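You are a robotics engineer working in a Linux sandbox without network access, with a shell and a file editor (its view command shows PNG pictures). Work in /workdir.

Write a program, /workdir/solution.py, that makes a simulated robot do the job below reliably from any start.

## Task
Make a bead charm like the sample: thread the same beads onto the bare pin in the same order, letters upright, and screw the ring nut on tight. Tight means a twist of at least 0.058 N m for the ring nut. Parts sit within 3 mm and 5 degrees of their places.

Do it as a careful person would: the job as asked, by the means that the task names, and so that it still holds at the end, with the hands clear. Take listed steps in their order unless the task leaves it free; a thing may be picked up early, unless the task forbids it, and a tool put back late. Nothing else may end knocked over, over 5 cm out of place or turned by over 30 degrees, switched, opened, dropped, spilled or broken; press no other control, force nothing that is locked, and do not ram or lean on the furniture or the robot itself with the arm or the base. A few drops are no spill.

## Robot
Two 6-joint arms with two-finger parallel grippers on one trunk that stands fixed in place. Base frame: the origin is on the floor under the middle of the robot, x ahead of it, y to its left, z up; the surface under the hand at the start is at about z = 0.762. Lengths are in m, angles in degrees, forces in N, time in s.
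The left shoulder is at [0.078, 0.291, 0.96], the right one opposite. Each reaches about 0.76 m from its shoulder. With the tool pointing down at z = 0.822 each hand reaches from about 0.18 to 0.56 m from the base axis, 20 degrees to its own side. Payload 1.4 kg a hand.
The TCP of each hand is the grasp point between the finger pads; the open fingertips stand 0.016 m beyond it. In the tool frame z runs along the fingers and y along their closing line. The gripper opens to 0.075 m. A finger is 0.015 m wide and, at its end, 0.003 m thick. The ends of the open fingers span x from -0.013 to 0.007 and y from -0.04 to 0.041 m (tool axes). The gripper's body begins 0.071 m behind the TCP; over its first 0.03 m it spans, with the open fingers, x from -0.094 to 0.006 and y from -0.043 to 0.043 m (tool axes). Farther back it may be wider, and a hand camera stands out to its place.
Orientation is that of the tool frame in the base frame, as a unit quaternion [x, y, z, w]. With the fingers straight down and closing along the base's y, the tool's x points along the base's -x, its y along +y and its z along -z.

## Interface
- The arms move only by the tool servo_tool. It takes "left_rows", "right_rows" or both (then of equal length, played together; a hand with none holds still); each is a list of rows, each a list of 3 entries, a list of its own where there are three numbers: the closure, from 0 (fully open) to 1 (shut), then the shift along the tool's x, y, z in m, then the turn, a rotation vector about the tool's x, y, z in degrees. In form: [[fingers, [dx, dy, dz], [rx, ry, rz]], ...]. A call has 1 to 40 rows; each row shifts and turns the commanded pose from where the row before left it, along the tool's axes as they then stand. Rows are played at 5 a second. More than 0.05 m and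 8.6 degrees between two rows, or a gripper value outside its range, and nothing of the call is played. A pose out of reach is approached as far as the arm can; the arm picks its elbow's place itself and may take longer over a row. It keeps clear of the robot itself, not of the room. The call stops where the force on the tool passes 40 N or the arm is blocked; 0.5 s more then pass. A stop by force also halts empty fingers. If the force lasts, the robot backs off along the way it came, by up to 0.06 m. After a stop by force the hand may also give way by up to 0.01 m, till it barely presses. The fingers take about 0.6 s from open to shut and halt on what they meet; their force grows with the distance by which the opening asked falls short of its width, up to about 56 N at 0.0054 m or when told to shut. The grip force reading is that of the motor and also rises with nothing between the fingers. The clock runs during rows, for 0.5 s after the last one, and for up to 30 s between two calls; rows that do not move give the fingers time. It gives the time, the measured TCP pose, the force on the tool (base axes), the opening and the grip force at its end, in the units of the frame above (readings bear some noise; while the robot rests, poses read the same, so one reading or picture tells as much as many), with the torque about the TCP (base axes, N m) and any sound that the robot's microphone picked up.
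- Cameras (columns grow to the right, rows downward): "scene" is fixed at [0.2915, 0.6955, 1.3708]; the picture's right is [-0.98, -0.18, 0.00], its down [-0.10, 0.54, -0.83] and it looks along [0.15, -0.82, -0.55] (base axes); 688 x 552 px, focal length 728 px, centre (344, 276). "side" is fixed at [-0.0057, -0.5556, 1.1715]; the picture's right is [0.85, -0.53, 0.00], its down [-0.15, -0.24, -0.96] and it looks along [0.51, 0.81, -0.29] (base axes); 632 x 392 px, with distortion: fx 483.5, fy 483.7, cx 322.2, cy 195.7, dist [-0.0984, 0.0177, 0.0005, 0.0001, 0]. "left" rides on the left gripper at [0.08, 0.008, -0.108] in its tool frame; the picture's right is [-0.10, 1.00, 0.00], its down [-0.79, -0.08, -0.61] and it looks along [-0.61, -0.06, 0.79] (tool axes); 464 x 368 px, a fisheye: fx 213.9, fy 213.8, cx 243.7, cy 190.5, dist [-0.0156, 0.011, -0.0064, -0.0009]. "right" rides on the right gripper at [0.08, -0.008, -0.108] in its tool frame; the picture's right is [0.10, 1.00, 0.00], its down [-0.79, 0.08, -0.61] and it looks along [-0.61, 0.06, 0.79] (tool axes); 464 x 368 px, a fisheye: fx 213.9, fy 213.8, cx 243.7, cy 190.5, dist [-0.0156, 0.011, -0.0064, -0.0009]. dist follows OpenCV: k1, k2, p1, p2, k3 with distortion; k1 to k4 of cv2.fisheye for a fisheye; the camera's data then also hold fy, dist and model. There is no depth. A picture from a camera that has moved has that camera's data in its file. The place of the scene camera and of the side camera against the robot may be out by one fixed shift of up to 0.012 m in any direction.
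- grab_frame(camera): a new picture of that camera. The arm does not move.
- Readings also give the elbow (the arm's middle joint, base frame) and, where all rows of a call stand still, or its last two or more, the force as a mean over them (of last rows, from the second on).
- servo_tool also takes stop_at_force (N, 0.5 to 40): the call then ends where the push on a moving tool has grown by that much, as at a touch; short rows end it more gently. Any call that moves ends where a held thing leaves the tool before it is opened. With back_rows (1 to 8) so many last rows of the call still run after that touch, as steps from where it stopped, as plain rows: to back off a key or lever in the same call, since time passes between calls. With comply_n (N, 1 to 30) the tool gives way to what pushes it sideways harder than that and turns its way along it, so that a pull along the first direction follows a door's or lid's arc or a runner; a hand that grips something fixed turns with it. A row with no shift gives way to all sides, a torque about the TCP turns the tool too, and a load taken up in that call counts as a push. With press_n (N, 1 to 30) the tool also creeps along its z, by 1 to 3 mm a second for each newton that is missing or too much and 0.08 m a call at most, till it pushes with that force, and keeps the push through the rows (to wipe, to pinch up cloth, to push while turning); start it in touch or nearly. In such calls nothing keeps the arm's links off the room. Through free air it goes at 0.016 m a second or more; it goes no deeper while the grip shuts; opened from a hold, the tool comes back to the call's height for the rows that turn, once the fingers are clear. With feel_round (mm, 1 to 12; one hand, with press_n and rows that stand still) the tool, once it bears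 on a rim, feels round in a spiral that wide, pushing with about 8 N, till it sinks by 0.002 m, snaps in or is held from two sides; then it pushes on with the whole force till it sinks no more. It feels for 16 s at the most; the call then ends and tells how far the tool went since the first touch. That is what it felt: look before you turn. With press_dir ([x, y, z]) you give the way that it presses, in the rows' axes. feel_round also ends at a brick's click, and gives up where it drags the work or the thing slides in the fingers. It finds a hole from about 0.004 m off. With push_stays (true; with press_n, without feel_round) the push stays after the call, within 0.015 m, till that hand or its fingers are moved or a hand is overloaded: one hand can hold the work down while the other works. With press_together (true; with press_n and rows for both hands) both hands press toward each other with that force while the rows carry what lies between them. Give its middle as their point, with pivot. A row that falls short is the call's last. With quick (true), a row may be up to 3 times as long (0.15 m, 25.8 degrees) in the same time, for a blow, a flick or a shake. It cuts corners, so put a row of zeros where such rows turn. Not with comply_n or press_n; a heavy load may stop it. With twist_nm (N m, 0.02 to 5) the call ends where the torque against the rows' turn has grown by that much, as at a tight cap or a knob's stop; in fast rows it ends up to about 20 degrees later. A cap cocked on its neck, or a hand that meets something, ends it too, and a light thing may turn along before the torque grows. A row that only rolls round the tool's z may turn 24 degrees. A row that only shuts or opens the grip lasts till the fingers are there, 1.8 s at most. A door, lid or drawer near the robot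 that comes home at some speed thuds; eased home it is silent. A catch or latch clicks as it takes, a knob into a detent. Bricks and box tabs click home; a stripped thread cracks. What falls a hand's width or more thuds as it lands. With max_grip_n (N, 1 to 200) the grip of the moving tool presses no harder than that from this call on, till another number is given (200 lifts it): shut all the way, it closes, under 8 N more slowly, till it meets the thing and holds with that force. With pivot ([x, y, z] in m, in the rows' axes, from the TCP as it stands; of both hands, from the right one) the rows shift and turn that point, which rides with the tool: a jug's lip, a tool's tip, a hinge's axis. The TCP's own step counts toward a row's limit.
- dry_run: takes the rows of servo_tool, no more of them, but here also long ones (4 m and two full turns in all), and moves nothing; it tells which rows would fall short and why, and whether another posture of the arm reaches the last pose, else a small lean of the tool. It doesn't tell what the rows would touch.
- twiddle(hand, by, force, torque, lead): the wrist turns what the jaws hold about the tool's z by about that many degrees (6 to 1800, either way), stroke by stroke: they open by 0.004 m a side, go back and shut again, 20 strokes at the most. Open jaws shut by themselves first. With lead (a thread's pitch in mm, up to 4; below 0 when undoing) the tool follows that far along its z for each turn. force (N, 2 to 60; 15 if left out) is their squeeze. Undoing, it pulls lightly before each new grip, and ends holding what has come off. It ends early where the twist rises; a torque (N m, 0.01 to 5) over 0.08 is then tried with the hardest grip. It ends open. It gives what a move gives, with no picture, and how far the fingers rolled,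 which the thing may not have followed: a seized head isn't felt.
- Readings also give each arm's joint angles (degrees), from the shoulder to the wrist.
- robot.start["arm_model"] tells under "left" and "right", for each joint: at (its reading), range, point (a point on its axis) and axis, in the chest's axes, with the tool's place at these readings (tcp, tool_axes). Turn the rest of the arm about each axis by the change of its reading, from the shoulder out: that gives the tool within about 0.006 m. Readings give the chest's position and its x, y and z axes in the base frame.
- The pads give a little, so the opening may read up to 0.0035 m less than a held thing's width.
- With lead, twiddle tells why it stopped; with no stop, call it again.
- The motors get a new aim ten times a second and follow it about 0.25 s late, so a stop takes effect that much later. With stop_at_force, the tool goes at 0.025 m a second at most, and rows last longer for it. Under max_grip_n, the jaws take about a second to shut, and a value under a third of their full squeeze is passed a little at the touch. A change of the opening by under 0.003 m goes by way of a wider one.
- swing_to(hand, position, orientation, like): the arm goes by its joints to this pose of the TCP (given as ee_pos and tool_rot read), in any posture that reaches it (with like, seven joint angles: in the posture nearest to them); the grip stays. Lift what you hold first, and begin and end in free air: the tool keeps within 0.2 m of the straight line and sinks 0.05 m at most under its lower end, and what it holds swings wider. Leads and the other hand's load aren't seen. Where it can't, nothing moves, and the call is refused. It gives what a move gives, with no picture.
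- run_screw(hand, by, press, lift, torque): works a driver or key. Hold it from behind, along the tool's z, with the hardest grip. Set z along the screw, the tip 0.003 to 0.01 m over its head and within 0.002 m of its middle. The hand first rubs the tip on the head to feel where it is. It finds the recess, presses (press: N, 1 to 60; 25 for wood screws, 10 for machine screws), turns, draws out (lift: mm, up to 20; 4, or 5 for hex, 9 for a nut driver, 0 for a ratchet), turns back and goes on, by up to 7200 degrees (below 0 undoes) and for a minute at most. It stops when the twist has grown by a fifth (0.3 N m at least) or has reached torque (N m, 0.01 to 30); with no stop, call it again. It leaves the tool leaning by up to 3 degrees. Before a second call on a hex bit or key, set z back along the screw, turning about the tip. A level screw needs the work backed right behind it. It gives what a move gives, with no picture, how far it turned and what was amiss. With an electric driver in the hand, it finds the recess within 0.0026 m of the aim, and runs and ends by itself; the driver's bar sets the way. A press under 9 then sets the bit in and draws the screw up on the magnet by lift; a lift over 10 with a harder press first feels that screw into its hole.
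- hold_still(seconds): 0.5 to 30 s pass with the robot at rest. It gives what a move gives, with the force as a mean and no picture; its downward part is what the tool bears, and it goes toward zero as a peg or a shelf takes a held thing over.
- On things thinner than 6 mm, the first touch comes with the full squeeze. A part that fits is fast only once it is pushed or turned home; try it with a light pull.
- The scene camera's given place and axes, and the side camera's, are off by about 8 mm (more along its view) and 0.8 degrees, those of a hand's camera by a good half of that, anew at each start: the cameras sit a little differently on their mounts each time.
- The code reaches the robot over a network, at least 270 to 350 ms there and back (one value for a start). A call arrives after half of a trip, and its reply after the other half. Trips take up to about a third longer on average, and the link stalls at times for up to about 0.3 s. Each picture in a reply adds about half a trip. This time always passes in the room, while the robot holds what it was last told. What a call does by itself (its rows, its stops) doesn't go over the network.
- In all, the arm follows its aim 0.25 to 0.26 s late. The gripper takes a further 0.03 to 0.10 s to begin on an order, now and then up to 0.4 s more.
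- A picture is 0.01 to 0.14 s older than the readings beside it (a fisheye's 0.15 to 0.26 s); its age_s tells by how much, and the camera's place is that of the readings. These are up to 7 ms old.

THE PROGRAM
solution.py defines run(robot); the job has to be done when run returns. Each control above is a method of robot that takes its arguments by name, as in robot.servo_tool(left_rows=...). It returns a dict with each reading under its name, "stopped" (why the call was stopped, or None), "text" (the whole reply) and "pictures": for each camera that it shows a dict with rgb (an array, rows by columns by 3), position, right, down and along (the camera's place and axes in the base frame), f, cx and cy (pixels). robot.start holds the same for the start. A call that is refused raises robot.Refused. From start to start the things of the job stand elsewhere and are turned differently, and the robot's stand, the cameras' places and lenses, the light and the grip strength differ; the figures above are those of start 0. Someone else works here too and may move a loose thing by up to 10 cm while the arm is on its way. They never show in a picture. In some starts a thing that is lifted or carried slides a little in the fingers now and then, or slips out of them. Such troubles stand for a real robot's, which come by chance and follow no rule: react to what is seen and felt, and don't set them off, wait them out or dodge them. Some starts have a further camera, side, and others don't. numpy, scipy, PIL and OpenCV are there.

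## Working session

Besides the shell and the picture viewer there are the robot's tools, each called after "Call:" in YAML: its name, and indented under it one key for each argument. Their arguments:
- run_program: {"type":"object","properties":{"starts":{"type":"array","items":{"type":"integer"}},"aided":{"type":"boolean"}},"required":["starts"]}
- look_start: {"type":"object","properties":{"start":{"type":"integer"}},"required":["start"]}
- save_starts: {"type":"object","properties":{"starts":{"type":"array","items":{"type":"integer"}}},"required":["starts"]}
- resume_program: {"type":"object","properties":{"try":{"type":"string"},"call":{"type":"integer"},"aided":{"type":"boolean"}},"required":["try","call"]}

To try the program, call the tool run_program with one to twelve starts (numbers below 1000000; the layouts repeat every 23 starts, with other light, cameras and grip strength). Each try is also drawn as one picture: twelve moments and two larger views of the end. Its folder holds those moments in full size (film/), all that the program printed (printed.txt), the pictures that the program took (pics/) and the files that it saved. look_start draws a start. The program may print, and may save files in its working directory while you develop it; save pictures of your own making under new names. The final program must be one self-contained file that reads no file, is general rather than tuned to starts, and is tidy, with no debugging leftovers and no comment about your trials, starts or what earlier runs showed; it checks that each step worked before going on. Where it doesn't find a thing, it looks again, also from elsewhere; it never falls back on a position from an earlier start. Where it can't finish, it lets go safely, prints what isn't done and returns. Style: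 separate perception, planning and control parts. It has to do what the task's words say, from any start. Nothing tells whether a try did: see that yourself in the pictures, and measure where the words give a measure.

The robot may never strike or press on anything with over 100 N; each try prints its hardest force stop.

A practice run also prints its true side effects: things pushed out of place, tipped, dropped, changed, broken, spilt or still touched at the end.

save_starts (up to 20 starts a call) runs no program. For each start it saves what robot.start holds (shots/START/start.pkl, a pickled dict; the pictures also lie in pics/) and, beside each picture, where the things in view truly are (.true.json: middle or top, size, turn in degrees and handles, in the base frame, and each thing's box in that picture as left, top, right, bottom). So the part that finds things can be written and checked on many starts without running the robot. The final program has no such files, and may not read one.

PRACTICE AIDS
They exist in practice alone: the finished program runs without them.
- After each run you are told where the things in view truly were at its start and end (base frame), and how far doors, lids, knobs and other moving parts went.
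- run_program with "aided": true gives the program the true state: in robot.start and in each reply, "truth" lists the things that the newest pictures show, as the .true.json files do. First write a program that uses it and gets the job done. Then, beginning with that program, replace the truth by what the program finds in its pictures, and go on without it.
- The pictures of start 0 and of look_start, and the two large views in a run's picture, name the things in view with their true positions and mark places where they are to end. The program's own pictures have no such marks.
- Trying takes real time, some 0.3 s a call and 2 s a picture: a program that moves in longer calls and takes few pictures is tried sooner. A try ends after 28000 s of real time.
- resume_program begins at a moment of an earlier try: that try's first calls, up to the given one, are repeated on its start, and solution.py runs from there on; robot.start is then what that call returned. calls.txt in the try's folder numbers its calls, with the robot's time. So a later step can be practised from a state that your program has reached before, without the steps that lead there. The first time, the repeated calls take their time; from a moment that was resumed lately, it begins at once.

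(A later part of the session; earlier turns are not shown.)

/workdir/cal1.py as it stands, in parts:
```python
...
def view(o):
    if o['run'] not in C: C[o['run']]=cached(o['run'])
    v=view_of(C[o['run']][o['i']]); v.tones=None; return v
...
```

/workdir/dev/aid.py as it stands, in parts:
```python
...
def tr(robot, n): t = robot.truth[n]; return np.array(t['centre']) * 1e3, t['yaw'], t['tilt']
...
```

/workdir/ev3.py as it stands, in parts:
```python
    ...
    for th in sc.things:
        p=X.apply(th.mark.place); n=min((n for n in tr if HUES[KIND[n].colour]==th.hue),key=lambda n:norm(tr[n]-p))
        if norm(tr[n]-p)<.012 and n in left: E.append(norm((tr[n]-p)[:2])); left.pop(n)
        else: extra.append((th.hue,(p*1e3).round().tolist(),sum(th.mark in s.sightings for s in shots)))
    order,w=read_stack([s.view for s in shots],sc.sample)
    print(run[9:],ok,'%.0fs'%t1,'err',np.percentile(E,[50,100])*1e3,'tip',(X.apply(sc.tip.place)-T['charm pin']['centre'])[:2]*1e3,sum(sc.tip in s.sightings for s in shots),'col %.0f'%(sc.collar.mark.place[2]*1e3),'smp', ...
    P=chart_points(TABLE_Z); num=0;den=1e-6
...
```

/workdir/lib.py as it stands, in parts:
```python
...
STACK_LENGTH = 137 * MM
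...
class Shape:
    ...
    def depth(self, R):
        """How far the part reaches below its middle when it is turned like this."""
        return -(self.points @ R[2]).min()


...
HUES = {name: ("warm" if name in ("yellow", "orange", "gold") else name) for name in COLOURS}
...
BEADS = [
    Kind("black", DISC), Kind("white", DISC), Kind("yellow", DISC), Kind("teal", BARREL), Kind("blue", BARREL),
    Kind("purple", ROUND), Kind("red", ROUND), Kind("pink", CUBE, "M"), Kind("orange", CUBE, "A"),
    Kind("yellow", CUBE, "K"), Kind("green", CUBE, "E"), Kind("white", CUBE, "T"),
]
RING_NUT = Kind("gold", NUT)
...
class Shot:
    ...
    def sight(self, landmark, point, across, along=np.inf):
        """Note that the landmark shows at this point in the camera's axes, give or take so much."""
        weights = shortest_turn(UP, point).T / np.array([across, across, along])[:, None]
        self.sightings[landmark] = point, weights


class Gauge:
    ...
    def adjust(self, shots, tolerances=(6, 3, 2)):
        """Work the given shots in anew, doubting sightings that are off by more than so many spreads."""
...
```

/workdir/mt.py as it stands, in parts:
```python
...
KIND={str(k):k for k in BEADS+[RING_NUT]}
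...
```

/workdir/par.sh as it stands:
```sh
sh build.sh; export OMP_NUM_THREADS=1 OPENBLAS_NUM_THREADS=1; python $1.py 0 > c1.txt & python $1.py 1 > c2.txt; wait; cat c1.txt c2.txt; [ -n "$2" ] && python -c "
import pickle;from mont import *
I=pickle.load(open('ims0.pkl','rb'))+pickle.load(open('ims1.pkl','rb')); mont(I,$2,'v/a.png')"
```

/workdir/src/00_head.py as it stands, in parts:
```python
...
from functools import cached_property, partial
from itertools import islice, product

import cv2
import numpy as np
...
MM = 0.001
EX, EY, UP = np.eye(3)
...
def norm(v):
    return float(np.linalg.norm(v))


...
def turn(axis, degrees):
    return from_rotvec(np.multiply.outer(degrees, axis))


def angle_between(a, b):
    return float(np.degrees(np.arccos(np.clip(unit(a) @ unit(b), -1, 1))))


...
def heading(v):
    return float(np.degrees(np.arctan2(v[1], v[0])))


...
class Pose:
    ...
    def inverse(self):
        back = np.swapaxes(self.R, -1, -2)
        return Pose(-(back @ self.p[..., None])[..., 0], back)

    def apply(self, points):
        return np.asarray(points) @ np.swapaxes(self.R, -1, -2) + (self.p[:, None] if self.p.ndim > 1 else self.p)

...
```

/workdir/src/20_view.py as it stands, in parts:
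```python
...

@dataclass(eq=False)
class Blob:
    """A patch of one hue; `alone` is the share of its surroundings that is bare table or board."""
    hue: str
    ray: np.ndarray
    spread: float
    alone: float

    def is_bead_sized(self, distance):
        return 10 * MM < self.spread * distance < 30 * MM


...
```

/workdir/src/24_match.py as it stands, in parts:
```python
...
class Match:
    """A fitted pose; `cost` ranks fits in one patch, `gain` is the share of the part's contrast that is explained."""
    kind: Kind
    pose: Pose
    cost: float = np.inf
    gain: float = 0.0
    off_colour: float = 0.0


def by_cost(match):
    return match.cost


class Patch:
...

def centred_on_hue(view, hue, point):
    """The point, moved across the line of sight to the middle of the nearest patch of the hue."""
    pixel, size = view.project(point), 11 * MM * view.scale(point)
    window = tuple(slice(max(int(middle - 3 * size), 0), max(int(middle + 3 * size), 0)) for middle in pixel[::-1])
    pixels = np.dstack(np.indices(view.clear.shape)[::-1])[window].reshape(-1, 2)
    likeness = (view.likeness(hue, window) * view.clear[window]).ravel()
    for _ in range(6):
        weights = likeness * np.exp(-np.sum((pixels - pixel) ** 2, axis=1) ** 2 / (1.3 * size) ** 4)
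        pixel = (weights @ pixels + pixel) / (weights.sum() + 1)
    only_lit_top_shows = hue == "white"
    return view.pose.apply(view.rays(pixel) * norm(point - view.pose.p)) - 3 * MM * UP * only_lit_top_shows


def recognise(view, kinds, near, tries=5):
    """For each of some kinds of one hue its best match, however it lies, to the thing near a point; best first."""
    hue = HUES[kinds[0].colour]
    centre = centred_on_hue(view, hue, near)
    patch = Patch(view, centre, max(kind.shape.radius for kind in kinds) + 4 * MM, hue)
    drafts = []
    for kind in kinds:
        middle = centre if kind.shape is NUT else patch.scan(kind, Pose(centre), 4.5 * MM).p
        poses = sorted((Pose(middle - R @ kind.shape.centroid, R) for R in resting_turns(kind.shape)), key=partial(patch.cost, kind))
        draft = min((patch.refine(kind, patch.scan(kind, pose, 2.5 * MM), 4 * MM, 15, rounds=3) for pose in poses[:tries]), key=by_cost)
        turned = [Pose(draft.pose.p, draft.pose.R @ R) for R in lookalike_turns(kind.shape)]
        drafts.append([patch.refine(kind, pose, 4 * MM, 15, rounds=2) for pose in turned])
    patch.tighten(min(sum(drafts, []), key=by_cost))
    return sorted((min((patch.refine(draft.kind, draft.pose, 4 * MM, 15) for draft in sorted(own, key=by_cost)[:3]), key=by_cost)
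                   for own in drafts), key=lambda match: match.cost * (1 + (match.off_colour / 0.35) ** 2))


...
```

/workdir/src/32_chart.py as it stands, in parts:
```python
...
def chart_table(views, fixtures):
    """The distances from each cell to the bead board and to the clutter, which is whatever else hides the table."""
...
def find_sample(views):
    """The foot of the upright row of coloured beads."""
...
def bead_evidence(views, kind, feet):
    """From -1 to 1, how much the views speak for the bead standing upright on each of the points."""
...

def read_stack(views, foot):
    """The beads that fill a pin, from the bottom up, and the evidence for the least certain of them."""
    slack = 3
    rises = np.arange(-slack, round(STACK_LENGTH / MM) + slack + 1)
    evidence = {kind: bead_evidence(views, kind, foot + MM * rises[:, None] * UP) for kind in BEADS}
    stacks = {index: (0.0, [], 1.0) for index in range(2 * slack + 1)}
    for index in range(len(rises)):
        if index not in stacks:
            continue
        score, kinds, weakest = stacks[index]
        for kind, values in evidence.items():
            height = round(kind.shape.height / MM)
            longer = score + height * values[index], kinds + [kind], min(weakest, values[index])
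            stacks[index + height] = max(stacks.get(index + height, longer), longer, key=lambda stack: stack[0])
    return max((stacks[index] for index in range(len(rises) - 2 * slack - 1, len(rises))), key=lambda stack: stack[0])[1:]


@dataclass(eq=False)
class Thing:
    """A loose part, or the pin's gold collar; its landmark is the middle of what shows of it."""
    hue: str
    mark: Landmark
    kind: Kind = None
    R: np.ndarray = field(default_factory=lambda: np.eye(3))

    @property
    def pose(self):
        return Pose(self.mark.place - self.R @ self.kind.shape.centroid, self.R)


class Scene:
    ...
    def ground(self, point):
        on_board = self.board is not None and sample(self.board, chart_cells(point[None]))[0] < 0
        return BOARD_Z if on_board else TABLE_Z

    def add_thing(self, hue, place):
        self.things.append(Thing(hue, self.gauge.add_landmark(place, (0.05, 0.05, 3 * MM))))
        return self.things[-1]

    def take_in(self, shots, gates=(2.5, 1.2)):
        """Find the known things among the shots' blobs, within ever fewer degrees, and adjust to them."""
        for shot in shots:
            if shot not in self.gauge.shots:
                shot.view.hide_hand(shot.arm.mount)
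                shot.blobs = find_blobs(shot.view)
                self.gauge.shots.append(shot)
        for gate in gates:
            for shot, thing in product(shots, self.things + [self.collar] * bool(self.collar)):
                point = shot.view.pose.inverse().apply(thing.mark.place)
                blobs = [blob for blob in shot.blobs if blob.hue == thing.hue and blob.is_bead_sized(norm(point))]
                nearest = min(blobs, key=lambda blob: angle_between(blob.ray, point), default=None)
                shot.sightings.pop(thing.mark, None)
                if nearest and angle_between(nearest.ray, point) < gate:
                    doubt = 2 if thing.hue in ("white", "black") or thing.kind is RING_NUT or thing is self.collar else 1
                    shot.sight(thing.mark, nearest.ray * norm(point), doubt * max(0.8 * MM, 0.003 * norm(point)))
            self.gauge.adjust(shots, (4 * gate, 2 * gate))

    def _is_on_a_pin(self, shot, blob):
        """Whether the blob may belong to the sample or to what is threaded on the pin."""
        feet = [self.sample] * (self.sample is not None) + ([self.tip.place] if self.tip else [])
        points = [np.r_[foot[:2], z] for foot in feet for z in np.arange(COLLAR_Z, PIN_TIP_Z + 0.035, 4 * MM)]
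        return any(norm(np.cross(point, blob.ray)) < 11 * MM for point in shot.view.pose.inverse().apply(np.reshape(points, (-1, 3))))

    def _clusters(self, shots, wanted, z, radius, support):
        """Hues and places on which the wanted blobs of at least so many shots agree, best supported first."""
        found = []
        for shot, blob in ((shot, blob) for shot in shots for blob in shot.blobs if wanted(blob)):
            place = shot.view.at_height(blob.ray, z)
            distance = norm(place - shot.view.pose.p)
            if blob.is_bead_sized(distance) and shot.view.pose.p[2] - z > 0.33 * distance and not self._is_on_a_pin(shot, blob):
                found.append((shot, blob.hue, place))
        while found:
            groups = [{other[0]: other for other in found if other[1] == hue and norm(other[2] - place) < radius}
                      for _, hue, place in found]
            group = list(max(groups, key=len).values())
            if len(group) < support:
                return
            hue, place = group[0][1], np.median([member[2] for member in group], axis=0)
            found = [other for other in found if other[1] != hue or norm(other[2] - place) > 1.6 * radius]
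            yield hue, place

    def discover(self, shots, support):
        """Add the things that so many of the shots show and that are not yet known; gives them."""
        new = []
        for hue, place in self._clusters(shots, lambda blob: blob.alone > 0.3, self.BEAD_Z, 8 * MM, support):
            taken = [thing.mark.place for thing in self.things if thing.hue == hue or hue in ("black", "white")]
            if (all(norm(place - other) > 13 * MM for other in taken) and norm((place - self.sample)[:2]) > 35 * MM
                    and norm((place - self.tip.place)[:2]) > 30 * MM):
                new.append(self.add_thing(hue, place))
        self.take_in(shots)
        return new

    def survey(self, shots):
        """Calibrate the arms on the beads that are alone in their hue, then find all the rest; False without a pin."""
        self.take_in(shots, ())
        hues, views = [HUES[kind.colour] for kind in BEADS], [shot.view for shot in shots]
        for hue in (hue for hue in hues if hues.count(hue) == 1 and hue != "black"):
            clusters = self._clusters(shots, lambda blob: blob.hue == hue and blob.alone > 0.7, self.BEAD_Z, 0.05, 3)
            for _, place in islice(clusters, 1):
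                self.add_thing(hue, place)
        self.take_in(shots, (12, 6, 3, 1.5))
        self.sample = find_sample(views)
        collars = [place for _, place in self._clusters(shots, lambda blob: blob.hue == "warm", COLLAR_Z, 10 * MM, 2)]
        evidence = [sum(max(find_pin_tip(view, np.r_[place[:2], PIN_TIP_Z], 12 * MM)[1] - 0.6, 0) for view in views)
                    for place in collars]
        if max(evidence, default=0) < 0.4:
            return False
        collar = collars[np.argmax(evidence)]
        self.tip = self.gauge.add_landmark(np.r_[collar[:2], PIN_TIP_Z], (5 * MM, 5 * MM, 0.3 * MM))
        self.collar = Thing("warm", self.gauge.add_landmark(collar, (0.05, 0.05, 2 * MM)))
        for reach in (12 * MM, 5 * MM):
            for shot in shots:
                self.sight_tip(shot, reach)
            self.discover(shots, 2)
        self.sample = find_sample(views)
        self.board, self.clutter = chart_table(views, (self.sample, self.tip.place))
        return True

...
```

```bash
cd /workdir && python - <<'E'
s=open('src/32_chart.py').read()
a=s.index('def read_stack'); b=s.index('@dataclass(eq=False)\nclass Thing')
s=s[:a]+'''def read_stack(views, foot):
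    """The beads that fill a pin, from the bottom up, and the evidence for the least certain of them."""
    slack, length = 4, round(STACK_LENGTH / MM)
    feet = foot + MM * np.arange(-slack, length + slack + 2)[:, None] * UP
    evidence = {kind: bead_evidence(views, kind, feet) for kind in BEADS}
    readings = []
    for start in range(2 * slack + 1):
        stacks = {0: (0.0, [], 1.0)}
        for filled_to, kind in product(range(length), BEADS):
            if filled_to in stacks:
                (score, kinds, weakest), height = stacks[filled_to], round(kind.shape.height / MM)
                value = evidence[kind][start + filled_to]
                longer = score + height * value, kinds + [kind], min(weakest, value)
                stacks[filled_to + height] = max(stacks.get(filled_to + height, longer), longer, key=itemgetter(0))
        readings += [stack for filled_to, stack in stacks.items() if abs(filled_to - length) <= 1]
    return max(readings, key=itemgetter(0))[1:]


'''+s[b:]
s=s.replace('''    R: np.ndarray = field(default_factory=lambda: np.eye(3))

    @property
    def pose(self):''','''    R: np.ndarray = field(default_factory=lambda: np.eye(3))
    belief: float = 0.0
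    fitted_in: set = field(default_factory=set)

    @property
    def pose(self):''')
a=s.index('        for gate in gates:'); b=s.index('    def _is_on_a_pin')
s=s[:a]+'''        for gate in gates:
            for shot, thing in product(shots, self.things + [self.collar] * bool(self.collar)):
                if shot not in thing.fitted_in:
                    self._sight_blob(shot, thing, gate)
            self.gauge.adjust(shots, (4 * gate, 2 * gate))

    @staticmethod
    def _sight_blob(shot, thing, gate):
        point = shot.view.pose.inverse().apply(thing.mark.place)
        blobs = [blob for blob in shot.blobs if blob.hue == thing.hue and blob.is_bead_sized(norm(point))]
        nearest = min(blobs, key=lambda blob: angle_between(blob.ray, point), default=None)
        shot.sightings.pop(thing.mark, None)
        if nearest and angle_between(nearest.ray, point) < gate:
            nearest.explained = True
            shows_in_part = thing.hue == "white" or thing.kind is RING_NUT or (thing.hue == "warm" and not thing.kind)
            shot.sight(thing.mark, nearest.ray * norm(point), (4 if shows_in_part else 1) * max(0.8 * MM, 0.003 * norm(point)))

    def sight_match(self, shot, thing, match):
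        seen = shot.view.pose.inverse().apply(match.pose.apply(match.kind.shape.centroid))
        shot.sight(thing.mark, seen, 0.0025 * norm(seen) * (2 if match.kind is RING_NUT else 1), 0.05 * norm(seen))
        thing.fitted_in.add(shot)

    def set_turn(self, thing, R):
        """Note how a thing lies, and so at what height its middle is."""
        shape, mark, upright = thing.kind.shape, thing.mark, np.abs(R[2]).max() > 0.99
        thing.R = R
        mark.expected = np.r_[mark.place[:2], self.ground(mark.place) + shape.depth(R) + R[2] @ shape.centroid]
        mark.spread = np.array([0.05, 0.05, (0.5 if upright else 1.5) * MM])

    def identify(self, thing):
        """Tell a thing's kind from the nearest shots that show it, or forget it if it is no part at all."""
        kinds = [kind for kind in [*BEADS, RING_NUT] if HUES[kind.colour] == thing.hue]
        shots = [shot for shot in self.gauge.shots if thing.mark in shot.sightings]
        nearest = sorted(shots, key=lambda shot: norm(shot.view.pose.p - thing.mark.place))[:3 if len(kinds) > 1 else 2]
        matches = [{match.kind: match for match in recognise(shot.view, kinds, thing.mark.place, 3)} for shot in nearest]
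        beliefs = {kind: np.mean([found[kind].belief for found in matches] or [0]) for kind in kinds}
        thing.kind = max(kinds, key=beliefs.get)
        thing.belief = beliefs[thing.kind] * min(1, 0.6 + 0.1 * len(shots))
        if beliefs[thing.kind] < 0.3:
            self.things.remove(thing)
            return
        for shot, found in zip(nearest, matches):
            self.sight_match(shot, thing, found[thing.kind])
        self.set_turn(thing, stood_up(matches[0][thing.kind].pose.R))
        thing.mark.spread[2] = 2 * MM

'''+s[b:]
a=s.index('    def discover'); b=s.index('    def survey')
s=s[:a]+'''    def discover(self, shots, support):
        """Add the things that so many of the shots show and that are not yet known."""
        for hue, place in self._clusters(shots, lambda blob: blob.alone > 0.3 and not blob.explained, self.BEAD_Z, 8 * MM, support):
            if (all(norm(place - thing.mark.place) > 14 * MM for thing in self.things) and norm((place - self.sample)[:2]) > 35 * MM
                    and norm((place - self.tip.place)[:2]) > 30 * MM):
                self.add_thing(hue, place)
                for shot in shots:
                    self._sight_blob(shot, self.things[-1], 2.5)
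        self.take_in(shots)
        for thing in [thing for thing in self.things if not thing.kind]:
            self.identify(thing)
        self.take_in(shots)

'''+s[b:]
s=s.replace('''            self.discover(shots, 2)
        self.sample = find_sample(views)
        self.board, self.clutter = chart_table(views, (self.sample, self.tip.place))
''','''            self.take_in(shots)
        self.board, self.clutter = chart_table(views, (self.sample, self.tip.place))
        self.discover(shots, 2)
        self.discover(shots, 2)
        self.sample = find_sample(views)
        self.board, self.clutter = chart_table(views, (self.sample, self.tip.place))
''')
open('src/32_chart.py','w').write(s)
s=open('src/20_view.py').read().replace("    alone: float\n","    alone: float\n    explained: bool = False\n"); open('src/20_view.py','w').write(s)
s=open('src/00_head.py').read().replace("islice, product\n","islice, product\nfrom operator import itemgetter\n"); open('src/00_head.py','w').write(s)
s=open('src/24_match.py').read()
s=s.replace('''    off_colour: float = 0.0

''','''    off_colour: float = 0.0

    @property
    def belief(self):
        return self.gain / (1 + (self.off_colour / 0.3) ** 4)

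''',1).replace("key=lambda match: match.cost * (1 + (match.off_colour / 0.35) ** 2))","key=lambda match: -match.belief)")
s=s.replace('''def centred_on_hue''','''def stood_up(R):
    """The upright turn that keeps the heading of the most level of a part's axes."""
    return turn(UP, heading(R[:, 0] if abs(R[2, 0]) < 0.7 else R[:, 1]))


def centred_on_hue''')
open('src/24_match.py','w').write(s)
s=open('ev3.py').read()
s=s.replace("p=X.apply(th.mark.place); n=min((n for n in tr if HUES[KIND[n].colour]==th.hue),key=lambda n:norm(tr[n]-p))","p=X.apply(th.pose.p); n=str(th.kind)").replace("left.pop(n)","left.pop(n); B.append(th.belief)").replace("E=[];","E=[];B=[];")
s=s.replace("extra.append((th.hue,(p*1e3).round().tolist(),sum(th.mark in s.sightings for s in shots)))","extra.append('%s %s %d %.2f'%(n[:-5],(p*1e3).astype(int),sum(th.mark in s.sightings for s in shots),th.belief))").replace("'col %.0f'%(sc.collar.mark.place[2]*1e3),","'B %.2f'%min(B),")
open('ev3.py','w').write(s)
E
sh par.sh ev3 4 | cut -c1-260
```

```text
start1 True 61s err [1.58 2.39] tip [2.63 1.32] 6 B 0.71 smp [-0.54  1.16] btEKAMwp 0.12   
start4 True 62s err [1.03 1.65] tip [2.34 0.4 ] 6 B 0.68 smp [1.28 1.19] btEKAMwp 0.20   
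start8 True 54s err [1.01 1.75] tip [2.93 0.76] 4 B 0.71 smp [0.76 0.36] btEKAMwp 0.18   ['white letter [468 262 776] 9 0.82']
start11 True 46s err [1.23 2.82] tip [0.39 2.  ] 5 B 0.61 smp [-1.09  3.29] btEKAMwp 0.13   ['white letter [512 185 776] 11 0.78', 'white disc [331 435 769] 2 0.46', 'black disc [329 573 768] 3 0.61']
start13 True 47s err [1.24 1.77] tip [0.12 0.64] 6 B 0.68 smp [0.11 0.37] btEKAMwp 0.12   ['white disc [325 174 771] 2 0.54', 'orange letter [ 638 -172  781] 3 0.27']
start17 True 46s err [1.39 2.99] tip [1.13 0.18] 6 B 0.71 smp [-1.12 -0.12] btEKAMwp 0.24   ['black disc [241  89 748] 2 0.67', 'white disc [422  72 769] 2 0.36', 'black disc [241 -12 752] 2 0.66', 'white letter [462 182 777] 11 0.73', 'white disc [468  99 762
start21 True 48s err [1.49 2.92] tip [1.96 0.85] 4 B 0.79 smp [1.31 1.06] btEKAMwp 0.23   ['white letter [537 214 777] 11 0.89', 'rin [664 174 777] 10 0.80']
start3 True 66s err [0.89 2.89] tip [ 3.91 -0.02] 5 B 0.83 smp [3.29 0.84] btEKAMwp 0.27   ['orange letter [ 510 -272  770] 4 0.51']
start5 True 58s err [0.68 1.94] tip [2.45 1.  ] 6 B 0.77 smp [-0.36  0.47] btEKAMwp 0.22   ['black disc [455  40 767] 4 0.48']
start9 True 52s err [0.64 1.19] tip [1.23 0.5 ] 5 B 0.47 smp [2.93 0.95] btEKAMwp 0.22   ['white letter [519 265 776] 11 0.75']
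start12 True 47s err [0.84 2.18] tip [3.48 1.32] 6 B 0.43 smp [0.06 1.56] btEKAMwp 0.23   ['black disc [240 -24 768] 2 0.66', 'orange letter [630   5 771] 3 0.33']
start15 True 44s err [1.36 2.08] tip [2.46 0.38] 6 B 0.72 smp [1.5  1.23] btEKAMwp 0.18   ['orange letter [ 433 -133  763] 3 0.26']
start19 True 46s err [0.57 1.86] tip [ 2.36 -0.53] 5 B 0.69 smp [-0.   -0.52] btEKAMwp 0.18   
start22 True 41s err [1.6  3.95] tip [2.23 3.13] 5 B 0.63 smp [0.4  0.89] btEKAMwp 0.21   ['black disc [511 287 773] 2 0.66']
```

```bash
cd /workdir && ls && wc -l src/*.py && cat build.sh mk.sh && cat src/00_head.py src/10_known.py
```

```text
an1.py
an10.py
an11.py
an12.py
an13.py
an14.py
an15.py
an16.py
an17.py
an18.py
an2.py
an3.py
an4.py
an5.py
an6.py
an7.py
an8.py
an9.py
build.sh
c1.txt
c2.txt
cal0.pkl
cal0.py
cal1.py
cs.py
dev
e1.py
e2.py
ev1.py
ev1.sh
ev2.py
ev3.py
explib.py
fake.py
ims0.pkl
ims1.pkl
kin.py
kin0.py
ld.py
lib.py
mk.sh
mont.py
mt.py
nt.sh
par.sh
pics
prep.py
runs
shots
solution.py
src
start0
t1.py
t2.py
tr.py
v
v1.py
  106 src/00_head.py
  123 src/10_known.py
   74 src/12_arm.py
  203 src/20_view.py
  242 src/24_match.py
  138 src/30_gauge.py
  262 src/32_chart.py
  103 src/40_plan.py
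  117 src/50_control.py
 1368 total
cd /workdir; cat src/*.py > lib.py
cd /workdir; cat src/*.py > lib.py; F=""; for n in "$@"; do F="$F dev/$n.py"; done; cat lib.py dev/log.py $F > solution.py
"""Copy a sample bead charm: thread its beads onto the bare pin and screw the ring nut on.

The file has four parts: what is known beforehand, perception, planning and control; the job
at the end ties them together.  Lengths are in m and angles in degrees, in the base frame.
"""
from dataclasses import dataclass, field
from functools import cached_property, partial
from itertools import islice, product
from operator import itemgetter

import cv2
import numpy as np
from scipy import ndimage
from scipy.linalg import block_diag
from scipy.optimize import least_squares
from scipy.spatial.transform import Rotation

# ======================================================================================
# Geometry
# ======================================================================================

MM = 0.001
EX, EY, UP = np.eye(3)


def unit(v):
    return v / np.maximum(np.linalg.norm(v, axis=-1, keepdims=True), 1e-12)


def norm(v):
    return float(np.linalg.norm(v))


def from_rotvec(v):
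    return Rotation.from_rotvec(np.reshape(v, (-1, 3)), degrees=True).as_matrix().reshape(np.shape(v) + (3,))


def to_rotvec(R):
    return Rotation.from_matrix(R).as_rotvec(degrees=True)


def turn(axis, degrees):
    return from_rotvec(np.multiply.outer(degrees, axis))


def angle_between(a, b):
    return float(np.degrees(np.arccos(np.clip(unit(a) @ unit(b), -1, 1))))


def shortest_turn(a, b):
    """The smallest rotation that takes direction a to direction b."""
    axis = np.cross(a, b)
    return turn(unit(axis if norm(axis) > 1e-9 else np.cross(a, [0.6, 0.8, 0.0])), angle_between(a, b))


def heading(v):
    return float(np.degrees(np.arctan2(v[1], v[0])))


def level(azimuth):
    return turn(UP, azimuth) @ EX


def wrap(angle, period=360.0):
    return (angle + period / 2) % period - period / 2


def tool_frame(azimuth, lean):
    """Tool axes with a level closing line and the fingers leaning from straight down toward the azimuth."""
    return turn(UP, azimuth) @ turn(EY, -np.asarray(lean)) @ np.diag([-1.0, 1.0, -1.0])


@dataclass
class Pose:
    """A place and an orientation, or a stack of them."""
    p: np.ndarray
    R: np.ndarray = field(default_factory=lambda: np.eye(3))

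    def __matmul__(self, other):
        return Pose(self.p + (self.R @ other.p[..., None])[..., 0], self.R @ other.R)

    def __getitem__(self, index):
        return Pose(self.p[index], self.R[index])

    def inverse(self):
        back = np.swapaxes(self.R, -1, -2)
        return Pose(-(back @ self.p[..., None])[..., 0], back)

    def apply(self, points):
        return np.asarray(points) @ np.swapaxes(self.R, -1, -2) + (self.p[:, None] if self.p.ndim > 1 else self.p)

    def shifted(self, by):
        return Pose(self.p + by, self.R)

    def turned(self, R, about):
        return Pose(about + R @ (self.p - about), R @ self.R)

    def toward(self, other, share):
        return Pose(self.p + np.multiply.outer(share, other.p - self.p),
                    turn(to_rotvec(other.R @ self.R.T), share) @ self.R)

    @property
    def axis(self):
        return self.R[..., 2]


# ======================================================================================
# Known beforehand: the kit's parts
# ======================================================================================

TABLE_Z = 0.762
BOARD_Z = TABLE_Z + 6 * MM
COLLAR_Z = TABLE_Z + 25 * MM
PIN_FOOT_Z = TABLE_Z + 28 * MM
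PIN_TIP_Z = TABLE_Z + 174 * MM
SAMPLE_FOOT_Z = TABLE_Z + 37 * MM
STACK_LENGTH = 137 * MM
CRUISE_Z = TABLE_Z + 270 * MM
TIP_RADIUS = 2.4 * MM
RING_MIDDLE, RING_RADIUS, WIRE_RADIUS = 6.2 * MM * UP, 9.3 * MM, 2.1 * MM


def lathe(profile, count=20):
    """Points on a body of revolution, from pairs of radius and height in mm."""
    radii, heights = np.transpose(profile)
    return MM * (level(np.arange(count) * 360 / count) * radii[:, None, None] + heights[:, None, None] * UP).reshape(-1, 3)


def on_ends(radius, height, ends=(-1, 1)):
    """Round marks on a part's ends, each as an outward normal and a stack of convex polygons."""
    return tuple((end * UP, lathe([(radius, end * height / 2)], 14)[None]) for end in ends)


def on_cube(polygons, ends=()):
    """Flat polygons, in mm from the middle of a face, as marks on the four sides of a letter bead."""
    turns = [turn(UP, azimuth) for azimuth in (0, 90, 180, 270)] + [turn(EY, -90 * end) for end in ends]
    return tuple((R @ EX, MM * np.insert(np.array(polygons, float), 0, 9, axis=-1) @ R.T) for R in turns)


@dataclass(frozen=True, eq=False)
class Shape:
    """A part's form about its middle, with z along its hole: convex pieces, a wire's middle line and flat faces."""
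    name: str
    height: float
    width: float
    pieces: tuple
    wire: np.ndarray = None
    faces: tuple = ()
    centroid: np.ndarray = field(default_factory=lambda: np.zeros(3))

    @classmethod
    def turned(cls, name, *profile, faces=()):
        """A bead with equal ends, from the upper half of its profile."""
        points = lathe(np.vstack([profile, np.multiply(profile, (1, -1))]))
        return cls(name, 2 * profile[0][1] * MM, 2 * profile[-1][0] * MM, (points,), faces=faces)

    @cached_property
    def points(self):
        if self.wire is None:
            return np.vstack(self.pieces)
        return np.vstack([*self.pieces, (self.wire[:, None] + WIRE_RADIUS * np.r_[np.eye(3), -np.eye(3)]).reshape(-1, 3)])

    @cached_property
    def radius(self):
        return np.linalg.norm(self.points, axis=1).max()

    def depth(self, R):
        """How far the part reaches below its middle when it is turned like this."""
        return -(self.points @ R[2]).min()


DISC = Shape.turned("disc", (7.3, 6), (9.3, 5.2), (11.6, 3.7), (12.6, 1.8), (13, 0))
ROUND = Shape.turned("round", (5.1, 9.5), (7.7, 7.6), (9.6, 5.2), (10.6, 2.7), (11, 0))
BARREL = Shape.turned("barrel", (7, 11), (8, 8.8), (8.9, 6), (9.35, 3), (9.5, 0), faces=on_ends(7, 22))
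CUBE = Shape("letter", 18 * MM, 18 * MM,
             (MM * np.vstack([(7.3 + 1.7 * unit(np.indices((2, 2, 2)).T.reshape(-1, 3))) * corner
                              for corner in product((-1, 1), repeat=3)]),),
             faces=on_cube([[(-8.3, -8.3), (8.3, -8.3), (8.3, 8.3), (-8.3, 8.3)]], ends=(-1, 1)))
NUT = Shape("nut", 35 * MM, 23 * MM, (lathe([(8, -17.5), (8, -7)]), lathe([(8, -7), (3.1, -2)])),
            RING_MIDDLE + RING_RADIUS * turn(EY, np.arange(0, 360, 9)) @ EX, centroid=-4.5 * MM * UP)

# log(R/G), log(B/G) and log brightness, each against that of the table top
COLOURS = {
    "black": (-0.22, 0.31, -0.85), "white": (-0.23, 0.27, 0.45), "teal": (-0.92, 0.25, -0.50),
    "green": (-0.76, -0.28, -0.30), "yellow": (-0.11, -0.66, 0.10), "orange": (0.28, -0.34, -0.15),
    "pink": (0.18, 0.48, 0.15), "purple": (0.13, 0.88, -0.20), "red": (0.69, 0.40, -0.35),
    "blue": (-0.65, 0.90, -0.50), "gold": (0.06, -0.55, -0.20),
}
WOOD, BOARD, PAPER = (0.0, 0.0, 0.0), (-0.27, 0.35, 0.0), (-0.14, 0.39, 0.48)
HUES = {name: ("warm" if name in ("yellow", "orange", "gold") else name) for name in COLOURS}

# The two ends of each stroke of a letter, in mm from the middle of a face
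LETTERS = {
    "A": [(-2.8, -6, -0.7, 6.4), (2.8, -6, 0.7, 6.4), (-0.8, -2.7, 0.8, -2.7)],
    "E": [(-1.7, -6, -1.7, 6.4), (-0.6, 5.3, 2.7, 5.3), (-0.4, 0.2, 2.5, 0.2), (-0.4, -5, 2.7, -5)],
    "K": [(-2.1, -6, -2.1, 6.6), (-0.2, 0.5, 2.2, 6.6), (0.3, 1, 2.6, -5.8)],
    "M": [(-4.1, -6.2, -4, 6.4), (4.2, -6.2, 4, 6.4), (-2.4, 6.4, -0.1, -6), (2.4, 6.4, 0.2, -6)],
    "T": [(-3, 5.5, 3, 5.5), (0, 4.4, 0, -5.8)],
}


@dataclass(frozen=True, eq=False)
class Kind:
    colour: str
    shape: Shape
    letter: str = ""

    def __str__(self):
        return "ring nut" if self.shape is NUT else f"{self.colour} {self.shape.name} bead"

    @cached_property
    def dark_marks(self):
        """The holes and the letters."""
        holes = on_ends(3, self.shape.height / MM, (-1,) if self.shape is NUT else (-1, 1))
        if not self.letter:
            return holes
        lines = np.reshape(LETTERS[self.letter], (-1, 2, 2))
        aside = 1.25 * unit(lines[:, 1] - lines[:, 0])[:, None, ::-1] * (1, -1)
        return holes + on_cube(np.concatenate([lines + aside, lines[:, ::-1] - aside], axis=1))


BEADS = [
    Kind("black", DISC), Kind("white", DISC), Kind("yellow", DISC), Kind("teal", BARREL), Kind("blue", BARREL),
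    Kind("purple", ROUND), Kind("red", ROUND), Kind("pink", CUBE, "M"), Kind("orange", CUBE, "A"),
    Kind("yellow", CUBE, "K"), Kind("green", CUBE, "E"), Kind("white", CUBE, "T"),
]
RING_NUT = Kind("gold", NUT)
```

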